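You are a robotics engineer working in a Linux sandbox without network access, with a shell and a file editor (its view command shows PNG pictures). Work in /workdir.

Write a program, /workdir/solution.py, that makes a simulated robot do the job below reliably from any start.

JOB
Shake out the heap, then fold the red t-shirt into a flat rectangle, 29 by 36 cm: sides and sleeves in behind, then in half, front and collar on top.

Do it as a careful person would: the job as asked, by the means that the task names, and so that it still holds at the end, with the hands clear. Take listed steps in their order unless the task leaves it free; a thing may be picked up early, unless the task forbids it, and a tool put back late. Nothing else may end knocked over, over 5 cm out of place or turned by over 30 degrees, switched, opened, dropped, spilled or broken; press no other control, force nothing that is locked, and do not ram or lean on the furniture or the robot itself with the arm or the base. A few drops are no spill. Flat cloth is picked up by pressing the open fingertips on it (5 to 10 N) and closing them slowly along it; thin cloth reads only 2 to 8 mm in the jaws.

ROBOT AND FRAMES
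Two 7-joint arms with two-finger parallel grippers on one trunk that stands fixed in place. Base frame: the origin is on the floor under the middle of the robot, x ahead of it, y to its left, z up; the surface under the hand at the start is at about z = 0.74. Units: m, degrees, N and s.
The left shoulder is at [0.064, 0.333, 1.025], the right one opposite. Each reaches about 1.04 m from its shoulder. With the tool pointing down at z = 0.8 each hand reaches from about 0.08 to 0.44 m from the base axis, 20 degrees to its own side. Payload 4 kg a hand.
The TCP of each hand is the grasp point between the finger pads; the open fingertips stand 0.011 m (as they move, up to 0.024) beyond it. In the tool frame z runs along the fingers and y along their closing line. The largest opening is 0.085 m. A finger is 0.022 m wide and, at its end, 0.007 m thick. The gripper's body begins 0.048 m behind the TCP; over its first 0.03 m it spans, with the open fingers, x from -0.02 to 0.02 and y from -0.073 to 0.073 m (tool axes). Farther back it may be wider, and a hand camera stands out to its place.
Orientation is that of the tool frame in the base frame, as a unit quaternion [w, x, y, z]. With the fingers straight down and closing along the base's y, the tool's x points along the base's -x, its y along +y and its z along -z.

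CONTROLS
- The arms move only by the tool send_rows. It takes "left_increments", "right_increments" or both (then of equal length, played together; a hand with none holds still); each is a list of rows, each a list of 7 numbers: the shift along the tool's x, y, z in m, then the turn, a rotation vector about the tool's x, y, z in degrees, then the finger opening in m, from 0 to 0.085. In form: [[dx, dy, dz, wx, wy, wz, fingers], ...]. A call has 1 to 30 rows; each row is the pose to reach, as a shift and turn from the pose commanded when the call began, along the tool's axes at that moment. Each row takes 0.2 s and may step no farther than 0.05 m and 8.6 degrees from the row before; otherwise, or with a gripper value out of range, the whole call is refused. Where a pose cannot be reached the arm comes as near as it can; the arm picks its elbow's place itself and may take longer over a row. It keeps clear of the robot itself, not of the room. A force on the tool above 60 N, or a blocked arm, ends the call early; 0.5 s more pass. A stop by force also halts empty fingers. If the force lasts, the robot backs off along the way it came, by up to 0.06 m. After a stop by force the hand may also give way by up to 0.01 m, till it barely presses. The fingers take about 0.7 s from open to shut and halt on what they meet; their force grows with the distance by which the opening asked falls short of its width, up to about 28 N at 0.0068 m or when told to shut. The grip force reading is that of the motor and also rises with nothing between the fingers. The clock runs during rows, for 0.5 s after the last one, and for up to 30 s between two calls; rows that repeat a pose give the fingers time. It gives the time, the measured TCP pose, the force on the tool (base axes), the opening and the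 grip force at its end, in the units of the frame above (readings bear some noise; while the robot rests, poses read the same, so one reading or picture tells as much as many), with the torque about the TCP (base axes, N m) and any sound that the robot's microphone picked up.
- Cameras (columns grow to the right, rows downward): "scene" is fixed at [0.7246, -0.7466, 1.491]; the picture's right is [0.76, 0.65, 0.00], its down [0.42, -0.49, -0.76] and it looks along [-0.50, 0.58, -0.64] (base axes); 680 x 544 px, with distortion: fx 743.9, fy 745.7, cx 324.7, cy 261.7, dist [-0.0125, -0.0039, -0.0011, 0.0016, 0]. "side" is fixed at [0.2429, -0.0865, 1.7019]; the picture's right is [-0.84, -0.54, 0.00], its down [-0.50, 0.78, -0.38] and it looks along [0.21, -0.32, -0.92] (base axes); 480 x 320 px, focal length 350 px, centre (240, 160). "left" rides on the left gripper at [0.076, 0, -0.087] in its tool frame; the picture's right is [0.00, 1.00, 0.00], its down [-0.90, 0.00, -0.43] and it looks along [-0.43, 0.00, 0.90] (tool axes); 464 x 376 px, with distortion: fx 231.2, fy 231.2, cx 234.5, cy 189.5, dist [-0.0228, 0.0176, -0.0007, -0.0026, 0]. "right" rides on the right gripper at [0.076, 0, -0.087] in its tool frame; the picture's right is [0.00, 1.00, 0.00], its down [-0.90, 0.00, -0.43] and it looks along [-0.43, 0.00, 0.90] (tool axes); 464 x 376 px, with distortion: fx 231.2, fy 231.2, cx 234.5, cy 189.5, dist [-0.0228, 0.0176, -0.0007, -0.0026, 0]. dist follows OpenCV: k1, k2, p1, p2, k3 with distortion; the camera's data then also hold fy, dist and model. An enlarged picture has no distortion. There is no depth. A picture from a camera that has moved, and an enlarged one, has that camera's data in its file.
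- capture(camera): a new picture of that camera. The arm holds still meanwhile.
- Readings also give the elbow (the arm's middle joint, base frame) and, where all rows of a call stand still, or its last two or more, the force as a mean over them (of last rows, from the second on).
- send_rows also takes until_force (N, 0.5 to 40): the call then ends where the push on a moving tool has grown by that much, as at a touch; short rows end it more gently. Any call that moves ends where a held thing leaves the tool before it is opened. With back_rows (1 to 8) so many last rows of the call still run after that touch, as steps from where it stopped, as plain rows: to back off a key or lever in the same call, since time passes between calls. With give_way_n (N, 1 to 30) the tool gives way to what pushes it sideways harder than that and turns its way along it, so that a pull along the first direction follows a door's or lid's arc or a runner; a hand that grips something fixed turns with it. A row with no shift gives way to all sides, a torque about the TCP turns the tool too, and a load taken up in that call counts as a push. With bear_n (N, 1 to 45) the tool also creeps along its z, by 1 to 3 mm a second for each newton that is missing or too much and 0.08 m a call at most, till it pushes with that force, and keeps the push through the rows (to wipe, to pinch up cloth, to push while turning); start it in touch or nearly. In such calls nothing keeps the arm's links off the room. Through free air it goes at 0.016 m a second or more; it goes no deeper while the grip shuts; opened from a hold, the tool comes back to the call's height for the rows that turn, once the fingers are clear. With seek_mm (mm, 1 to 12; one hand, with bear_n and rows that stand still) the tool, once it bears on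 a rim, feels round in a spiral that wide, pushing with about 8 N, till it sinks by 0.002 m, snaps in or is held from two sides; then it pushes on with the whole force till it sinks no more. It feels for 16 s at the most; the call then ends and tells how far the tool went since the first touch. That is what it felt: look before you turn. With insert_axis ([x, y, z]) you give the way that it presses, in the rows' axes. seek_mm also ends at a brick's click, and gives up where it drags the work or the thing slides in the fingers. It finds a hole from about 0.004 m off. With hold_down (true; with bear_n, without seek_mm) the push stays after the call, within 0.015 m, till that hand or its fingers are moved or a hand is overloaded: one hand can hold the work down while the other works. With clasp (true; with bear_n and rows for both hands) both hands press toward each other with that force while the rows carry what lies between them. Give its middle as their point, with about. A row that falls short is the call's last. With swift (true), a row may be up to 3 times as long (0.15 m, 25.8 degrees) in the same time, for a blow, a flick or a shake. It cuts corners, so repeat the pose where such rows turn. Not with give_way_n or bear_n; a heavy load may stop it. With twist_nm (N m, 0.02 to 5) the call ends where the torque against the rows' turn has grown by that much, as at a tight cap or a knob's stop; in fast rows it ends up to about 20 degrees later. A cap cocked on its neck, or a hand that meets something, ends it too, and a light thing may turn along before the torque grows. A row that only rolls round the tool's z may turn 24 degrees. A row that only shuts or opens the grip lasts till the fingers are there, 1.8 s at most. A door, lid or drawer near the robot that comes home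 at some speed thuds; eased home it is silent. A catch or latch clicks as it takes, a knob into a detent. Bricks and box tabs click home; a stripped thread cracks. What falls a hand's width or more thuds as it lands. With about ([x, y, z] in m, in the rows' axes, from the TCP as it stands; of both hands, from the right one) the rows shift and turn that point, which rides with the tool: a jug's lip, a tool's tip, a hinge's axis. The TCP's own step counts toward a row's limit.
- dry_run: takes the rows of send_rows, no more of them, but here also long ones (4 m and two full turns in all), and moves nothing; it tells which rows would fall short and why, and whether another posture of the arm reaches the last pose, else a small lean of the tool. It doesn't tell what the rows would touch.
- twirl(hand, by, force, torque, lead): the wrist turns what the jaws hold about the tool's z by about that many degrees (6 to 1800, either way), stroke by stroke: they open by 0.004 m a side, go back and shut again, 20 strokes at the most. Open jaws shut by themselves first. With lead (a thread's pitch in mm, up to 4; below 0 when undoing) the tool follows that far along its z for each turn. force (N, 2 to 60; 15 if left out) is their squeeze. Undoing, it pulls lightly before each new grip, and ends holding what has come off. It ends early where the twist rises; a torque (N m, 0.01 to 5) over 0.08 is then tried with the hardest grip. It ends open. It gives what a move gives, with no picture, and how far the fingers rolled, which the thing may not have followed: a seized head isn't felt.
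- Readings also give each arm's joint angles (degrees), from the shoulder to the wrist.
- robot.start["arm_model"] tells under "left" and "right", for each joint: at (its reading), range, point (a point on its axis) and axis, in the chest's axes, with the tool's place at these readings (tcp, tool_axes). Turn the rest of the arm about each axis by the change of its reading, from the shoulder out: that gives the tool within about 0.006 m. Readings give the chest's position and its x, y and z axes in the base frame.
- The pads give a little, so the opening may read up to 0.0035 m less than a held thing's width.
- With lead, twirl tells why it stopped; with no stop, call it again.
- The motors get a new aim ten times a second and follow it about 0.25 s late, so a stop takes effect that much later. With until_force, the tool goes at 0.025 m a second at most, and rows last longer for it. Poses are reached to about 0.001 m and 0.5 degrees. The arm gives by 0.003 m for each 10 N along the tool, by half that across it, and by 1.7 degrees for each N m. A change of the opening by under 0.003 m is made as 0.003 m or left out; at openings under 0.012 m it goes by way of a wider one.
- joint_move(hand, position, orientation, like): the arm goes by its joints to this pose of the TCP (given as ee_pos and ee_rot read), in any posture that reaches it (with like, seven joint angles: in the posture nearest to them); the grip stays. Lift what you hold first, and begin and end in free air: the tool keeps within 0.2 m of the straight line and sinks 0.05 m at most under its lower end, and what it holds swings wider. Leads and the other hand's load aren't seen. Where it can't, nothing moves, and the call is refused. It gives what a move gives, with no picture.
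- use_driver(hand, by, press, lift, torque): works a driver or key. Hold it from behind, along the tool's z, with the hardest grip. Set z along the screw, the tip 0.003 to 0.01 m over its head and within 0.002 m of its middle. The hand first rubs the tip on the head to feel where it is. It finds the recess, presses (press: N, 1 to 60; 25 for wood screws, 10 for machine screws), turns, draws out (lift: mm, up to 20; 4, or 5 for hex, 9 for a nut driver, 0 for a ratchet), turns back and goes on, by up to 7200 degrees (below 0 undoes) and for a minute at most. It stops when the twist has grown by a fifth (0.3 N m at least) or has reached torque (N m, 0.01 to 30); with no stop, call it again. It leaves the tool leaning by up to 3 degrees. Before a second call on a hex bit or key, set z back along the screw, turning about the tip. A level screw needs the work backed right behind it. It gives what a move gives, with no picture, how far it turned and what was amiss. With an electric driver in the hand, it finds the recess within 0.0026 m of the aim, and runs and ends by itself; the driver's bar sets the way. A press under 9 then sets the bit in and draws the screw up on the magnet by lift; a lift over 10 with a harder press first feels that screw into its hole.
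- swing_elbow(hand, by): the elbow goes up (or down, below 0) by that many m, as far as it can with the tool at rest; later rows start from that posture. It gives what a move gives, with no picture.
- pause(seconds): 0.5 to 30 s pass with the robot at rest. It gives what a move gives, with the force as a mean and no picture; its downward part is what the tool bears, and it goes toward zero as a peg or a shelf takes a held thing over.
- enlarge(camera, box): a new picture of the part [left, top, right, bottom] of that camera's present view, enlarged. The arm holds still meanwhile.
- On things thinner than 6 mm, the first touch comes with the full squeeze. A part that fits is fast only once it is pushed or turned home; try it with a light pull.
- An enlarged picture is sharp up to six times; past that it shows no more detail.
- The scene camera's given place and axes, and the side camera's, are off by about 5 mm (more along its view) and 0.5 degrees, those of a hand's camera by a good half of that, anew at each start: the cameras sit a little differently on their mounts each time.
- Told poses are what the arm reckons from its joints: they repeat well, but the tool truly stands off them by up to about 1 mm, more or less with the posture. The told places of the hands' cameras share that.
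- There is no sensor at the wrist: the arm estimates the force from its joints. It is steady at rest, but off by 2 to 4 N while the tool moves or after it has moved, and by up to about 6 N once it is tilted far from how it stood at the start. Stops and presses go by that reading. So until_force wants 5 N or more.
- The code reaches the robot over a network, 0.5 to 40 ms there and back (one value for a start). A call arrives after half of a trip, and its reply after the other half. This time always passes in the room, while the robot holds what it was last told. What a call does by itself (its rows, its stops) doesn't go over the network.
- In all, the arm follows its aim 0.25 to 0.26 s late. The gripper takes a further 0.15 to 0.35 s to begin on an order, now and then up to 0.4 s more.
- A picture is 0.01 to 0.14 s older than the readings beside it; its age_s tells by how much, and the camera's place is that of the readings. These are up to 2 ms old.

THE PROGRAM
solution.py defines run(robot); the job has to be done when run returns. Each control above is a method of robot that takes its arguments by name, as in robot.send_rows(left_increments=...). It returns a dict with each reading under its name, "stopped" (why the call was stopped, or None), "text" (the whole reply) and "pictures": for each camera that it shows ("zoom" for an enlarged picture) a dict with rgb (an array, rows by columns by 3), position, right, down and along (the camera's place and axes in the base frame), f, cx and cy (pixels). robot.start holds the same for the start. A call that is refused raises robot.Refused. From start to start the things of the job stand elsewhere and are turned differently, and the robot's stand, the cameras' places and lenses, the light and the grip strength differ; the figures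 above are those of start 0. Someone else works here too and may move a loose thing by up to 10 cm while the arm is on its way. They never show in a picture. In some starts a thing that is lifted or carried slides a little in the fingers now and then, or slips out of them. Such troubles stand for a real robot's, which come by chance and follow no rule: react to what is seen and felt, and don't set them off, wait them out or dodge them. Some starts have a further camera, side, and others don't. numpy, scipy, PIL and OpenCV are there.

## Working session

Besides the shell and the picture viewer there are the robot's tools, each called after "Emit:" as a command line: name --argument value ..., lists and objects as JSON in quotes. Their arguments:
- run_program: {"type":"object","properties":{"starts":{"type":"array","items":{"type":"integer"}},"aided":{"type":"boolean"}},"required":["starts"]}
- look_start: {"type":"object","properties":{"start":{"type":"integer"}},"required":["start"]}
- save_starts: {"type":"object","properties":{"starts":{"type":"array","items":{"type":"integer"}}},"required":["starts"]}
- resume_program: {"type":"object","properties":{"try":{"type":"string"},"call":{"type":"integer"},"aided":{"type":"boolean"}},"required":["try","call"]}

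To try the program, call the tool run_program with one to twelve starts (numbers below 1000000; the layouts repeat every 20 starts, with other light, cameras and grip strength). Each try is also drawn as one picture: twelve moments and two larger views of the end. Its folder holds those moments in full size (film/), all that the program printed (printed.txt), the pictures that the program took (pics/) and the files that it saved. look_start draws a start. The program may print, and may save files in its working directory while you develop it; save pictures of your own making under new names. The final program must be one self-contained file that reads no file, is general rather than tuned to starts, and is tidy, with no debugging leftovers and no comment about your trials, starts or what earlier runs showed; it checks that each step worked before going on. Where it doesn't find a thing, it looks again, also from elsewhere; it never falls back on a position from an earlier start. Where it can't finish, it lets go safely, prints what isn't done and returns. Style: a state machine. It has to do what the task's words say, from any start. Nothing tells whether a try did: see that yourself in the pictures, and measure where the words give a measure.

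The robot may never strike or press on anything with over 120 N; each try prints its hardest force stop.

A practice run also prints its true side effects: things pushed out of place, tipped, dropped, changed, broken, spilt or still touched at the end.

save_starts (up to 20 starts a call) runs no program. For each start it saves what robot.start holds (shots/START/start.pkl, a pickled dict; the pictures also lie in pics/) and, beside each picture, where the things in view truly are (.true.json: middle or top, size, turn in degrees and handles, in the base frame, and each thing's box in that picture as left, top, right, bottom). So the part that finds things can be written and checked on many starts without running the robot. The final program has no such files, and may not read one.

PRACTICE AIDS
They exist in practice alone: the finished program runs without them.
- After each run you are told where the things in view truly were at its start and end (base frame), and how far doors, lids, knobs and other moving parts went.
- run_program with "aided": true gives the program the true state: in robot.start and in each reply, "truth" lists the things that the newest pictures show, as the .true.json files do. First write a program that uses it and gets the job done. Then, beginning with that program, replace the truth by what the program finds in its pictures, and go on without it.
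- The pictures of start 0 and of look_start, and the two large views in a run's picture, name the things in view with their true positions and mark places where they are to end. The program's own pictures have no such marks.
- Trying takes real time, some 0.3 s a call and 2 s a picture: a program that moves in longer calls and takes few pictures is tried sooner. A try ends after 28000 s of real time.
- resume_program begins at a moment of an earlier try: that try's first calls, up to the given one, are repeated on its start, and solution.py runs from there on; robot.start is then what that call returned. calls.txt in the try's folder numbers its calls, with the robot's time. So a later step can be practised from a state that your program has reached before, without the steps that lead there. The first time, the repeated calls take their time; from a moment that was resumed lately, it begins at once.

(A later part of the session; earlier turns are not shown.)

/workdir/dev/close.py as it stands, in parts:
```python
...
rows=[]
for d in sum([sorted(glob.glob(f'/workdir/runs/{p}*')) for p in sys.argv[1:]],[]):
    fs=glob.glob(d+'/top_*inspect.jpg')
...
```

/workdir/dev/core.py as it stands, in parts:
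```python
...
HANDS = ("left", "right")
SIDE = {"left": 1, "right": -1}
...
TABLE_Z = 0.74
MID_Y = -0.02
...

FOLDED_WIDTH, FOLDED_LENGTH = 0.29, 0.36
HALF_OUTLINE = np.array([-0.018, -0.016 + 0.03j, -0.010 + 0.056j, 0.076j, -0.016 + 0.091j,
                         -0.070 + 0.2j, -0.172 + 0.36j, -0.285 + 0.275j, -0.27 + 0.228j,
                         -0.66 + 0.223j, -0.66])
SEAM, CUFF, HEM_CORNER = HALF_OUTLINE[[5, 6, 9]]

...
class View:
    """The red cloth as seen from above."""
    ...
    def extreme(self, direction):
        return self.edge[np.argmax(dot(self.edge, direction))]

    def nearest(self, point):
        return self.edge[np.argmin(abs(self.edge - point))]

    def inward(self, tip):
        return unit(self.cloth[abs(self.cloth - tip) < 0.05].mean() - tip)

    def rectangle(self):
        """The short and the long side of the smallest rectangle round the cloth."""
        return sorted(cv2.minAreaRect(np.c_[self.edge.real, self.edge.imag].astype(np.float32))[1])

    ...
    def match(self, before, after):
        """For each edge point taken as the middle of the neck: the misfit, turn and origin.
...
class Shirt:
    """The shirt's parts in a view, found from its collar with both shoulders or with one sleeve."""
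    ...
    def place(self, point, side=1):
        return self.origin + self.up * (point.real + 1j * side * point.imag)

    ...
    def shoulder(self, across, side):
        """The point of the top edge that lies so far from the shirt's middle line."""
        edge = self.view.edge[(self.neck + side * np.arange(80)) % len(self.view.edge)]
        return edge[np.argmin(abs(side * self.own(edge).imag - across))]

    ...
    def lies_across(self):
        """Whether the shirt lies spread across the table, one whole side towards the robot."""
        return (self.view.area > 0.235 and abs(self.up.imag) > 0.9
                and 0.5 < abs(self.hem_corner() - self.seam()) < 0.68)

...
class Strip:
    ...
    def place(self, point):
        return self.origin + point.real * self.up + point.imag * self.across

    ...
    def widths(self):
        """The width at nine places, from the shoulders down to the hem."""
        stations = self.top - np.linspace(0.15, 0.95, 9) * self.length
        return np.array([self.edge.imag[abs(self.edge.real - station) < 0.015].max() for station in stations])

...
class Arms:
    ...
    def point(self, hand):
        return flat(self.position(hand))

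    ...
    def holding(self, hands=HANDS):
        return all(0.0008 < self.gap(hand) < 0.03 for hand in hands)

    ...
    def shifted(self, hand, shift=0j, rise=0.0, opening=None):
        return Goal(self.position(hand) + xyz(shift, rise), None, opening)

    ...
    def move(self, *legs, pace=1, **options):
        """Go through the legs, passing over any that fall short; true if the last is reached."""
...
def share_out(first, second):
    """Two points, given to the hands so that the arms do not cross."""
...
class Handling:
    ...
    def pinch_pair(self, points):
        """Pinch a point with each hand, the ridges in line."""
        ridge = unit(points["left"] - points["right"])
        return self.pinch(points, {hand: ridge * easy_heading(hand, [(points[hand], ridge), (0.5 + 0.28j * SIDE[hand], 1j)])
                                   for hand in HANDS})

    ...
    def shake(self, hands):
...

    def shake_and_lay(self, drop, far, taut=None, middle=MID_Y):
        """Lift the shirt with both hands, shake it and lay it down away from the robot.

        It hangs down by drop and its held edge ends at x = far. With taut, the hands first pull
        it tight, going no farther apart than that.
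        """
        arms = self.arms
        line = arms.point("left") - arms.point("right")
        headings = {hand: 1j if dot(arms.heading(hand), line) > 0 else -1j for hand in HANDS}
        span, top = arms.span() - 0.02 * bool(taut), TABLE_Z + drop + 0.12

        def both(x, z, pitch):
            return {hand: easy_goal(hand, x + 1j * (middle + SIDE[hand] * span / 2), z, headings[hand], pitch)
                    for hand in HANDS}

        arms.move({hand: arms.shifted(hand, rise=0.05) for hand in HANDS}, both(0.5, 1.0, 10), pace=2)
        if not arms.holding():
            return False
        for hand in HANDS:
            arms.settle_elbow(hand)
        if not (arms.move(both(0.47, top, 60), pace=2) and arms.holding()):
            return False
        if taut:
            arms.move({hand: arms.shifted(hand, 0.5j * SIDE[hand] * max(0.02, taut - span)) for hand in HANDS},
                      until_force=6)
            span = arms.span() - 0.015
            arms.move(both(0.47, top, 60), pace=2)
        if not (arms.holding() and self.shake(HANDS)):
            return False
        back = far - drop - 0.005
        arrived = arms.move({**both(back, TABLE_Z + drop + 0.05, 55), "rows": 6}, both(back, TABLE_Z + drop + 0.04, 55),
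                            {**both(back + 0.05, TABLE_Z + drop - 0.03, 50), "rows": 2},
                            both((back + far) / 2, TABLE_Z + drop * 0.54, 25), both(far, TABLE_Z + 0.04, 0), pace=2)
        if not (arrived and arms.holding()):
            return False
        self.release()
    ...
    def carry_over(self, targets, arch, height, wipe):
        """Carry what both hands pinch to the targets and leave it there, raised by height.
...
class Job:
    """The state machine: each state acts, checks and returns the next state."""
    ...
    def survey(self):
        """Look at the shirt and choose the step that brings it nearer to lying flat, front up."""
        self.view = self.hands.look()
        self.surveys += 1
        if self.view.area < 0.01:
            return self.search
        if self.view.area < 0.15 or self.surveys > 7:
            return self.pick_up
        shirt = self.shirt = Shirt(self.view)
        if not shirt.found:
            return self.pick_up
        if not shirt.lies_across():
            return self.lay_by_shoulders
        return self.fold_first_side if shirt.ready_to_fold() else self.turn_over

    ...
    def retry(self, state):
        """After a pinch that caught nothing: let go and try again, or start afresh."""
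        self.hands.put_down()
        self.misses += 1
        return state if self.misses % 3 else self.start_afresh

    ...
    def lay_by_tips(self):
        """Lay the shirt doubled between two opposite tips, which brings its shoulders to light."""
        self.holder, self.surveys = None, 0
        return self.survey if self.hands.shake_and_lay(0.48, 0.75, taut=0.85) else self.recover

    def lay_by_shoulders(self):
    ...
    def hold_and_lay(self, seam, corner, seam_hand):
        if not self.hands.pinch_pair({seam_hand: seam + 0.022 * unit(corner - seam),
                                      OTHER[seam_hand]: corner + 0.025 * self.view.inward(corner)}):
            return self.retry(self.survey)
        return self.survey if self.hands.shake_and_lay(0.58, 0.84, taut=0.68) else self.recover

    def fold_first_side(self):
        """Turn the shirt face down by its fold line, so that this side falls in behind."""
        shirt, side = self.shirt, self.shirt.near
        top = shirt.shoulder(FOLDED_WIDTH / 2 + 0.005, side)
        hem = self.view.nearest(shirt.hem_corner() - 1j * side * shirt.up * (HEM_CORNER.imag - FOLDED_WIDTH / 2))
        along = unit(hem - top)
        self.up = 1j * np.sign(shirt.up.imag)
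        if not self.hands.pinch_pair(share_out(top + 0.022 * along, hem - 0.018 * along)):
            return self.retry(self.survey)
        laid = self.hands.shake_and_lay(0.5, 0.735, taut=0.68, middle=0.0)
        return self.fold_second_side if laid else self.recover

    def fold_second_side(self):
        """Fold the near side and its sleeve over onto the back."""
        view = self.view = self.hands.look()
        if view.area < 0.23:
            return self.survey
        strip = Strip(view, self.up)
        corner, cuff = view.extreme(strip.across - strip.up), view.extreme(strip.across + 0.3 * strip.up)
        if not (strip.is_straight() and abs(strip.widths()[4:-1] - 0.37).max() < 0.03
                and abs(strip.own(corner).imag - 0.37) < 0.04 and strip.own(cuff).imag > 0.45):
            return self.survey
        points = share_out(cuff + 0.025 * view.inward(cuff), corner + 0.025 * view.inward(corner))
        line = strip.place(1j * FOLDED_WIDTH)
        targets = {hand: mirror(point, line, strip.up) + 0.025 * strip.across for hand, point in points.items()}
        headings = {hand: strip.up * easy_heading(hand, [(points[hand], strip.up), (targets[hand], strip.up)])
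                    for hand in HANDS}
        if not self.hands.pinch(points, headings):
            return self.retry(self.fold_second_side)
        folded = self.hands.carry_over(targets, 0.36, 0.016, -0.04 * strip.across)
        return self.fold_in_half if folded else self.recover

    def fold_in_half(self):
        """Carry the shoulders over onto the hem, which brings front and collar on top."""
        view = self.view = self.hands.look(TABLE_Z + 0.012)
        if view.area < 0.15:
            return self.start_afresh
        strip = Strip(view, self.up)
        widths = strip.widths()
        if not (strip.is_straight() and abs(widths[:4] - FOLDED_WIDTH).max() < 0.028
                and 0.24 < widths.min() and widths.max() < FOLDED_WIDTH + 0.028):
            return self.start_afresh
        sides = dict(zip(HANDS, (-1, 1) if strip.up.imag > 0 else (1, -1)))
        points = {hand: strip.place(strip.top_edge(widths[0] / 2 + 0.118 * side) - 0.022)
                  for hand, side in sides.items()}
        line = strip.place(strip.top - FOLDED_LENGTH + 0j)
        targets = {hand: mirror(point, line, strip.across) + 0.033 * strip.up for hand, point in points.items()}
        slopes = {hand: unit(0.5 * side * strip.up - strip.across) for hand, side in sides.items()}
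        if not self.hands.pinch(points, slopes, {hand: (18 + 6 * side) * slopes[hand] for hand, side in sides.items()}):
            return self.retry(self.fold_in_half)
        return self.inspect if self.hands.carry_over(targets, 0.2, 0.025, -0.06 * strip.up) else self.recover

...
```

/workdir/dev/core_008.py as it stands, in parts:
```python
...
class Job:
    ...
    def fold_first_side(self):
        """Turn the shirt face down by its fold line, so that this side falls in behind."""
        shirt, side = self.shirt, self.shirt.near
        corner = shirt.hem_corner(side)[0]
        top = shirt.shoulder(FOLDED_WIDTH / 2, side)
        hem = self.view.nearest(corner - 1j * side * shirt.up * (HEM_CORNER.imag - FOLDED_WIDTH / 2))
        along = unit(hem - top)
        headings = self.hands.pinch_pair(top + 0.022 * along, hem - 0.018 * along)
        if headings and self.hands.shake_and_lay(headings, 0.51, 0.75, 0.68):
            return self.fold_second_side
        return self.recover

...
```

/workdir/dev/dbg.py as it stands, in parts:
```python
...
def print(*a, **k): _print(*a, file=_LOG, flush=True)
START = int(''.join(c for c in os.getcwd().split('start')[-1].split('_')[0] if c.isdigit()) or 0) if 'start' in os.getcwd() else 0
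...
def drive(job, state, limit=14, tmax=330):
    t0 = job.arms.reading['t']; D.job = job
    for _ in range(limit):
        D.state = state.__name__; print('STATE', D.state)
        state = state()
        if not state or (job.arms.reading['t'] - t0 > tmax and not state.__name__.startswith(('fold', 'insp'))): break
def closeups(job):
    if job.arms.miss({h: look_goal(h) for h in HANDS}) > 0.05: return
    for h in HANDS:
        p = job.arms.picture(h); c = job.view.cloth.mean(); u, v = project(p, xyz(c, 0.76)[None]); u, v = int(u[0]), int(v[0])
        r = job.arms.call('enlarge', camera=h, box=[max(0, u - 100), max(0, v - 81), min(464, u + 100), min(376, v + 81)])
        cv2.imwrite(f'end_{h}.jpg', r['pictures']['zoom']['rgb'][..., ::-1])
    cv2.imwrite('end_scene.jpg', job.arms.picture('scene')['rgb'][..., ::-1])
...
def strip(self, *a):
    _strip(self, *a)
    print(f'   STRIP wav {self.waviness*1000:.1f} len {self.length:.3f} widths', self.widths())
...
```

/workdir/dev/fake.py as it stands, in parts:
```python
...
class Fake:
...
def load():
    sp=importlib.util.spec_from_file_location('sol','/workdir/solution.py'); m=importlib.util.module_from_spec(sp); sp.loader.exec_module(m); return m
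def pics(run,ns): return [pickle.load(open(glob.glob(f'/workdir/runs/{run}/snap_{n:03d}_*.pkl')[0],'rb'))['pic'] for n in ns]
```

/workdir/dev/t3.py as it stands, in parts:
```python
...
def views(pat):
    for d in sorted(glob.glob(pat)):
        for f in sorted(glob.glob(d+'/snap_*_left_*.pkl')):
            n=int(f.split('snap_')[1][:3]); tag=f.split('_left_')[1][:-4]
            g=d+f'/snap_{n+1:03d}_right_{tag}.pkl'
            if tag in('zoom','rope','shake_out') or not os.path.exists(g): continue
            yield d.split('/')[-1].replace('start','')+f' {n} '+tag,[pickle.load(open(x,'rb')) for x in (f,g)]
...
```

View /workdir/view/a.jpg

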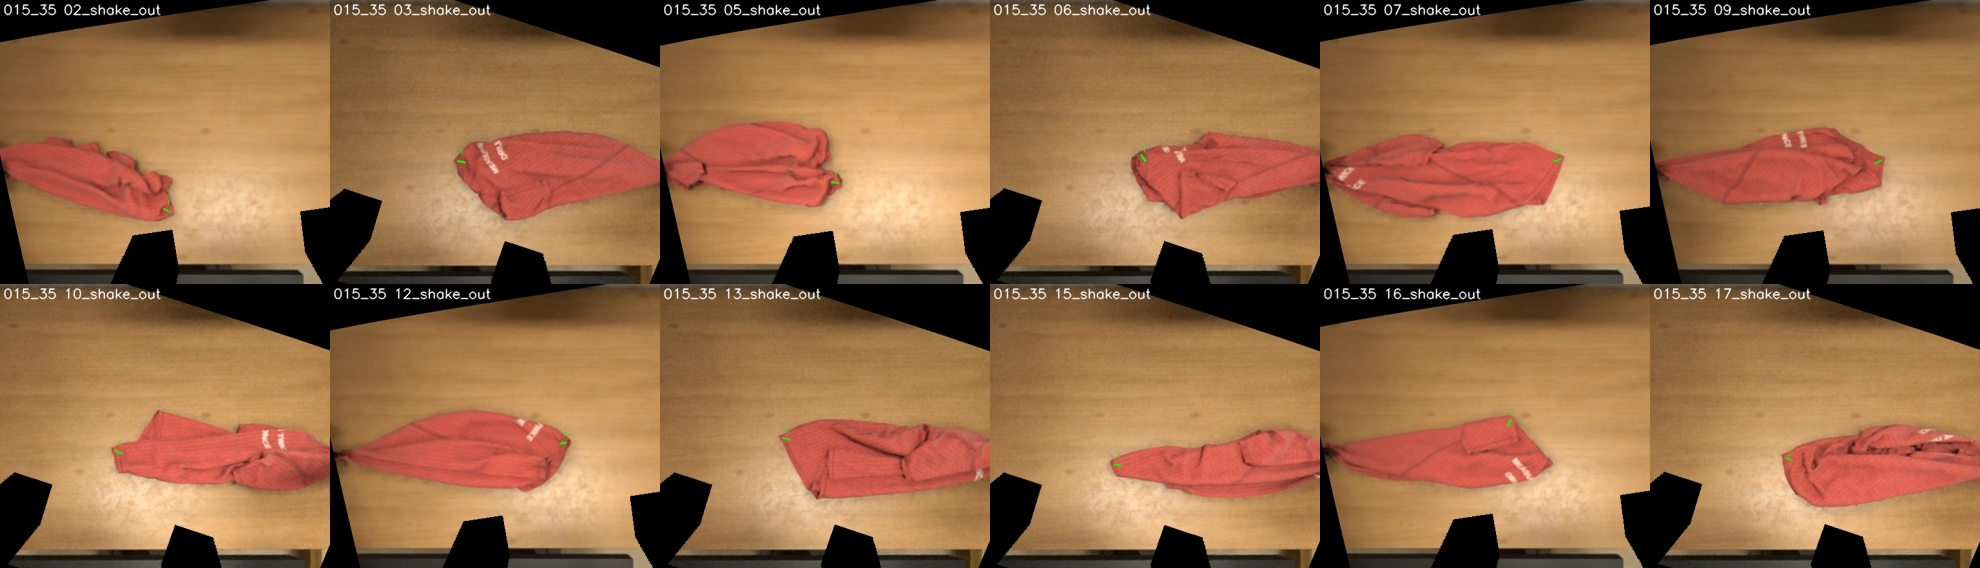

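```bash
cd /workdir && python3 - <<'EOF'
import cv2,numpy as np,glob
def g(p,box=(40,420,110,560),w=480):
    im=cv2.imread(glob.glob('/workdir/runs/'+p+'*')[0])[box[0]:box[1],box[2]:box[3]]
    im=cv2.resize(im,(w,int(w*im.shape[0]/im.shape[1])),interpolation=cv2.INTER_CUBIC); l=im.astype(float); l=l/np.median(l[...,2])*170
    im=np.clip(l,0,255).astype(np.uint8); cv2.putText(im,p,(3,16),0,0.55,(255,255,255),1,cv2.LINE_AA); return im
r1=[g('014_start22/top_05'),g('014_start22/top_06'),g('015_start28/top_08'),g('015_start28/top_09')]
r2=[g('015_start29/top_10'),g('015_start29/top_11'),g('015_start29/top_12'),g('015_start28/top_12')]
b=(120,330,330,580)
r3=[g('015_start26/top_09',b),g('015_start27/top_12',b),g('015_start30/top_11',b),g('015_start28/top_15',(120,330,80,330)) if 0 else g('015_start28/top_15',b)]
cv2.imwrite('/workdir/view/a.jpg',np.vstack([np.hstack(r) for r in(r1,r2,r3)]))
EOF
for s in 014_start22 015_start28 015_start29 015_start26 014_start23 014_start25; do echo $s; grep -A2 'STATE fold_first' runs/$s/log.txt | grep '^#' | sed -E 's/ q\[[-0-9,]*\]//g' | cut -c1-150|sed -n '2p;4p'; done; for s in 26 27 28 29 30 36; do echo $s; grep -A12 'STATE fold_in_half' runs/015_start$s/log.txt | grep 'pinch/se4\|carry' | sed -E 's/ q\[[-0-9,]*\]//g' | cut -c1-150; grep -A3 'STATE inspect' runs/015_start$s/log.txt | grep VIEW; done
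```

```text
014_start22
#62 pinch/se4 6.1s r71 t168.1 |l [0.526 0.271 0.766] F[-3,-1,8] o4.0 |r [ 0.522 -0.332  0.766] F[0,0,7] o3.6
015_start28
#96 pinch/se4 6.1s r49 t267.0 |l [0.524 0.288 0.767] F[0,0,7] o3.6 |r [ 0.523 -0.278  0.767] F[2,0,6] o4.0
#126 pinch/se4 3.6s r29 t335.8 |l [0.518 0.248 0.766] F[-2,1,7] o4.0 |r [ 0.513 -0.303  0.767] F[-1,0,7] o4.0
015_start29
#121 pinch/se4 6.1s r56 t331.3 |l [0.526 0.262 0.766] F[0,0,6] o3.5 |r [ 0.497 -0.287  0.766] F[-1,0,7] o3.2
#151 pinch/se4 3.3s r22 t392.4 |l [0.52  0.281 0.766] F[1,0,5] o4.0 |r [ 0.505 -0.292  0.766] F[-1,0,8] o3.5
015_start26
#61 pinch/se4 6.1s r61 t173.8 |l [0.509 0.278 0.767] F[2,0,7] o4.8 |r [ 0.526 -0.292  0.766] F[0,1,7] o3.6
014_start23
#62 pinch/se4 3.3s r20 t161.4 |l [0.392 0.154 0.766] F[3,2,8] o4.1 |r [ 0.542 -0.366  0.766] F[-1,2,7] o3.6
014_start25
#92 pinch/se4 6.2s r42 t261.3 |l [0.517 0.286 0.766] F[1,-2,7] o6.0 |r [ 0.504 -0.289  0.766] F[0,0,8] o4.8
26
#83 pinch/se4 6.2s r84 t231.7 |l [0.718 0.298 0.77 ] F[-1,-1,7] o7.7 |r [0.484 0.29  0.77 ] F[-2,-2,6] o6.5
#84 carry_over/se20 4.5s r55 t236.2 |l [ 0.729 -0.295  0.787] F[-4,-1,2] o3.6 |r [ 0.493 -0.297  0.788] F[3,0,1] o4.1
   VIEW 9 call 90 area 0.095 rect [0.3   0.352] fill 0.90 collar 1.19 up -164 face True hem False
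27
#120 pinch/se4 6.1s r55 t315.7 |l [0.73  0.327 0.77 ] F[-3,1,6] o5.6 |r [0.493 0.323 0.77 ] F[2,-3,8] o4.3
#121 carry_over/se20 4.5s r45 t320.2 |l [ 0.732 -0.279  0.783] F[-4,0,2] o2.0 |r [ 0.496 -0.285  0.787] F[1,1,2] o4.3
   VIEW 12 call 127 area 0.092 rect [0.308 0.332] fill 0.91 collar 1.24 up 13 face True hem False
28
#147 pinch/se4 6.2s r59 t386.8 |l [0.724 0.321 0.769] F[-3,0,6] o3.6 |r [0.485 0.297 0.77 ] F[1,-2,8] o5.2
#148 carry_over/se20 4.5s r38 t391.3 |l [ 0.734 -0.29   0.787] F[-6,2,1] o3.2 |r [ 0.498 -0.281  0.788] F[3,0,2] o4.8
   VIEW 15 call 154 area 0.106 rect [0.32  0.369] fill 0.90 collar 1.05 up -166 face True hem False
29
#172 pinch/se4 3.1s r23 t442.7 |l [0.739 0.309 0.769] F[-2,-1,7] o4.5 |r [0.501 0.314 0.769] F[2,-2,8] o4.0
#173 carry_over/se20 4.6s r39 t447.3 |l [ 0.724 -0.292  0.786] F[-3,1,2] o4.0 |r [ 0.489 -0.288  0.784] F[1,0,2] o3.5
   VIEW 17 call 179 area 0.104 rect [0.312 0.366] fill 0.91 collar 1.32 up -75 face True hem False
30
#97 pinch/se4 3.6s r35 t255.3 |l [0.73  0.316 0.769] F[-3,-1,7] o4.7 |r [0.495 0.294 0.771] F[3,-1,9] o4.4
#98 carry_over/se20 4.6s r45 t259.9 |l [ 0.724 -0.295  0.785] F[-4,0,2] o4.4 |r [ 0.487 -0.276  0.785] F[0,1,0] o4.4
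   VIEW 11 call 104 area 0.098 rect [0.329 0.33 ] fill 0.91 collar 1.29 up -85 face True hem False
36
#125 pinch/se4 4.1s r35 t321.3 |l [ 0.509 -0.306  0.769] F[0,3,8] o5.2 |r [ 0.742 -0.316  0.769] F[-3,2,7] o3.6
#126 carry_over/se20 4.6s r48 t325.9 |l [0.477 0.282 0.784] F[2,0,1] o4.8 |r [0.714 0.31  0.785] F[0,1,0] o3.6
   VIEW 13 call 131 area 0.101 rect [0.31  0.359] fill 0.91 collar 1.32 up 85 face True hem False
```

View /workdir/view/a.jpg

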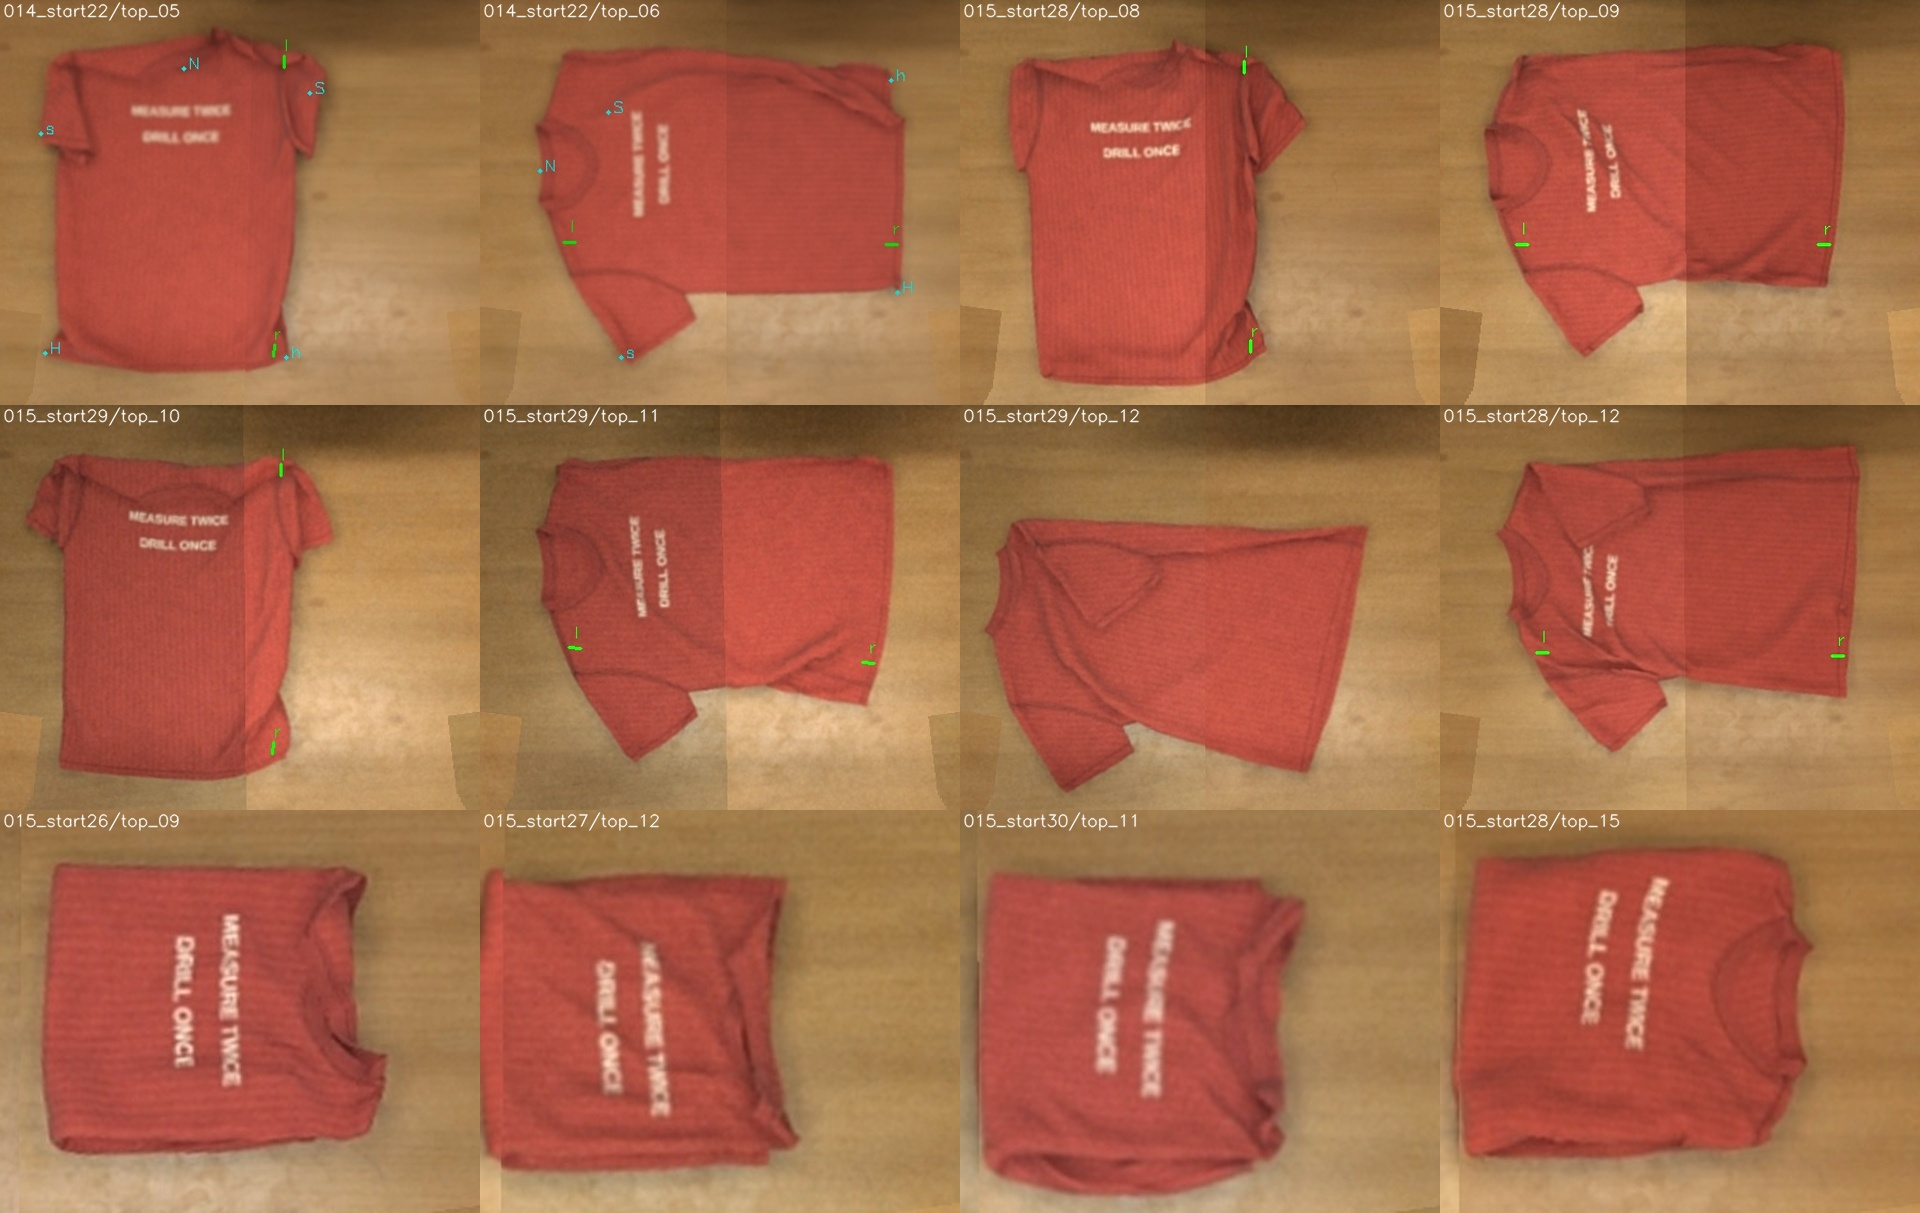

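```bash
cd /workdir && cp dev/core.py dev/core_015.py && python3 - <<'EOF'
s=open('dev/core.py').read()
def rep(a,b,n=1):
    global s
    assert s.count(a)>=1,(a,s.count(a))
    s=s.replace(a,b) if n==0 else s.replace(a,b,n)
def between(a,b,new):
    global s
    i=s.index(a); j=s.index(b,i) if b else len(s); s=s[:i]+new+s[j:]
between('    def shake_and_lay(','        line = arms.point("left")','''    def shake_and_lay(self, drop, far, stretch=0.0, middle=MID_Y):
        """Lift the shirt with both hands, shake it and lay it down away from the robot.

        It hangs down by drop and its held edge ends at x = far. The hands first go apart by
        stretch, or until the cloth is tight.
        """
        arms = self.arms
''')
rep('span, top = arms.span() - 0.02 * bool(taut), TABLE_Z + drop + 0.12','span, top = arms.span(), TABLE_Z + drop + 0.12')
between('        if taut:','        if not (arms.holding() and self.shake(HANDS))','''        if stretch > 0:
            slack = arms.move({hand: arms.shifted(hand, 0.5j * SIDE[hand] * stretch) for hand in HANDS}, until_force=5)
            span = arms.span()
            if not slack:
                span -= 0.02
                arms.move(both(0.47, top, 60), pace=2)
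''')
rep('''        return self.survey if self.hands.shake_and_lay(0.48, 0.75, taut=0.85) else self.recover
''','''        return self.survey if self.hands.shake_and_lay(0.48, 0.75, 0.79 - self.arms.span()) else self.recover

    def lay_by_hem(self):
        """Where the doubled shirt shows its hem instead of its shoulders, lay it out by that."""
        view = self.view
        tip = view.extreme(-1)
        end = min((view.extreme(1j), view.extreme(-1j)), key=lambda point: abs(abs(point - tip) - HEM_LENGTH))
        middle = (tip + end) / 2
        if abs(abs(end - tip) - HEM_LENGTH) > 0.07 or abs(view.nearest(middle) - middle) > 0.03:
            return self.pick_up
        if not self.hands.pinch_pair(share_out(*(point + 0.025 * view.inward(point) for point in (tip, end)))):
            return self.retry(self.start_afresh)
        return self.survey if self.hands.shake_and_lay(0.62, 0.86, 0.02) else self.recover
''')
rep('SEAM, CUFF, HEM_CORNER = HALF_OUTLINE[[5, 6, 9]]','SEAM, HEM_CORNER = HALF_OUTLINE[[5, 9]]\nHEM_LENGTH = 2 * HEM_CORNER.imag')
between('''        if self.view.area < 0.15 or self.surveys > 7:''','        if not shirt.lies_across()','''        if self.view.area < 0.1 or self.surveys > 8:
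            return self.pick_up
        shirt = self.shirt = Shirt(self.view)
        if self.view.area < 0.15 or not shirt.found:
            return self.lay_by_hem if self.surveys == 1 else self.pick_up
''')
rep('shake_and_lay(0.58, 0.84, taut=0.68)','shake_and_lay(0.58, 0.84, 0.03)')
rep('shake_and_lay(0.5, 0.735, taut=0.68, middle=0.0)','shake_and_lay(0.5, 0.735, 0.025, middle=0.0)')
rep('share_out(top + 0.022 * along, hem - 0.018 * along)','share_out(top + 0.022 * along, hem - 0.032 * along)')
rep('shirt.shoulder(FOLDED_WIDTH / 2 + 0.005, side)','shirt.shoulder(FOLDED_WIDTH / 2, side)')
rep('line = strip.place(1j * FOLDED_WIDTH)','line = strip.place(1j * STRIP_WIDTH)')
rep('FOLDED_WIDTH, FOLDED_LENGTH = 0.29, 0.36','FOLDED_WIDTH, FOLDED_LENGTH = 0.29, 0.36\nSTRIP_WIDTH = FOLDED_WIDTH - 0.01')
rep('''abs(widths[:4] - FOLDED_WIDTH).max() < 0.028
                and 0.24 < widths.min() and widths.max() < FOLDED_WIDTH + 0.028):''','''abs(widths[:4] - STRIP_WIDTH).max() < 0.025
                and 0.235 < widths.min() and widths.max() < STRIP_WIDTH + 0.03):''')
rep('widths[0] / 2 + 0.118 * side) - 0.022)','widths[0] / 2 + self.GRIP * side) - self.INSET)')
rep('carry_over(targets, 0.2, 0.025, -0.06 * strip.up)','carry_over(targets, 0.2, self.HEIGHT, -0.06 * strip.up)')
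open('dev/core.py','w').write(s)
EOF
cat > dev/x1.py <<'EOF'
def run(robot):
    job = Job(robot); Job.GRIP, Job.INSET, Job.HEIGHT = ((0.104, 0.014, 0.025), (0.116, 0.012, 0.025), (0.108, 0.016, 0.05))[START % 3]
    drive(job, job.begin, 80, 270); print(job.report); closeups(job)
EOF
cat dev/core.py dev/dbg.py dev/x1.py > solution.py; cd /tmp/w; cat > /workdir/dev/t5.py <<'EOF'
import sys; sys.path.insert(0,'/workdir/dev')
from fake import *
m=load(); m.Job.GRIP,m.Job.INSET,m.Job.HEIGHT=0.1,0.014,0.025
r=Fake(pics('014_start23',range(1,17)))
j=m.Job(r); m.drive(j,j.begin,15,400); print(j.report)
EOF
python3 /workdir/dev/t5.py | tail -1; cd /workdir; python3 - <<'EOF'
import sys; sys.path.insert(0,'dev')
import pickle, t3
from core import *
for name,(a,b) in list(t3.views('/workdir/runs/01[0245]_start*')):
    if 'inspect' in name:
        v=View([a['pic'],b['pic']],0.76); print(name,np.round(v.rectangle(),3),[round(v.match(r,r)[0].min()*1000,1) for r in(0.1,0.115,0.13)])
    elif 'survey' in name:
        v=View([a['pic'],b['pic']])
        if 0.1<v.area<0.225 and (v.area<0.15 or not Shirt(v).found) and v.rectangle()[1]>0.7:
            tip=v.extreme(-1); end=min((v.extreme(1j),v.extreme(-1j)),key=lambda p:abs(abs(p-tip)-HEM_LENGTH)); m=(tip+end)/2
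            tr=[t for t in b['rep'].get('truth',[]) if 'own_corners' in t]; e=''
            if tr: H=np.array([c[0]+1j*c[1] for c in tr[0]['own_corners'][:2]]); e=np.round([abs(H-p).min() for p in(tip,end)],2)
            print('   ',name,f'a{v.area:.3f} len {abs(end-tip):.2f} bow {abs(v.nearest(m)-m):.3f}',e)
EOF
```

```text
The shirt is shaken out and folded to 29.8 by 36.6 cm.
    010_10 16 survey a0.177 len 0.55 bow 0.040 [0.07 0.57]
    010_7 20 survey a0.146 len 0.38 bow 0.029 [0.06 0.03]
    010_8 15 survey a0.168 len 0.47 bow 0.037 [0.12 0.02]
    012_14 5 survey a0.105 len 0.41 bow 0.017 [0.   0.01]
    012_18 7 survey a0.185 len 0.46 bow 0.020 [0.2  0.22]
    014_20 19 survey a0.216 len 0.47 bow 0.005 [0.01 0.01]
014_23 15 inspect [0.298 0.366] [np.float64(0.8), np.float64(0.9), np.float64(1.0)]
    014_25 5 survey a0.141 len 0.47 bow 0.024 [0.08 0.01]
014_25 19 inspect [0.286 0.36 ] [np.float64(1.9), np.float64(1.9), np.float64(1.9)]
015_26 15 inspect [0.3   0.352] [np.float64(2.9), np.float64(3.5), np.float64(3.6)]
015_27 20 inspect [0.308 0.332] [np.float64(3.0), np.float64(3.2), np.float64(3.2)]
015_28 26 inspect [0.32  0.369] [np.float64(2.7), np.float64(3.0), np.float64(3.1)]
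015_29 29 inspect [0.312 0.366] [np.float64(2.9), np.float64(3.3), np.float64(3.8)]
015_30 17 inspect [0.329 0.33 ] [np.float64(2.8), np.float64(3.2), np.float64(3.3)]
    015_31 6 survey a0.150 len 0.47 bow 0.065 
    015_31 10 survey a0.162 len 0.42 bow 0.011 
    015_35 5 survey a0.139 len 0.43 bow 0.012 
    015_35 10 survey a0.156 len 0.44 bow 0.032 
    015_35 14 survey a0.181 len 0.46 bow 0.012 
    015_35 18 survey a0.131 len 0.46 bow 0.002 
    015_35 23 survey a0.141 len 0.43 bow 0.008 
015_36 22 inspect [0.31  0.359] [np.float64(1.5), np.float64(1.6), np.float64(1.6)]
```

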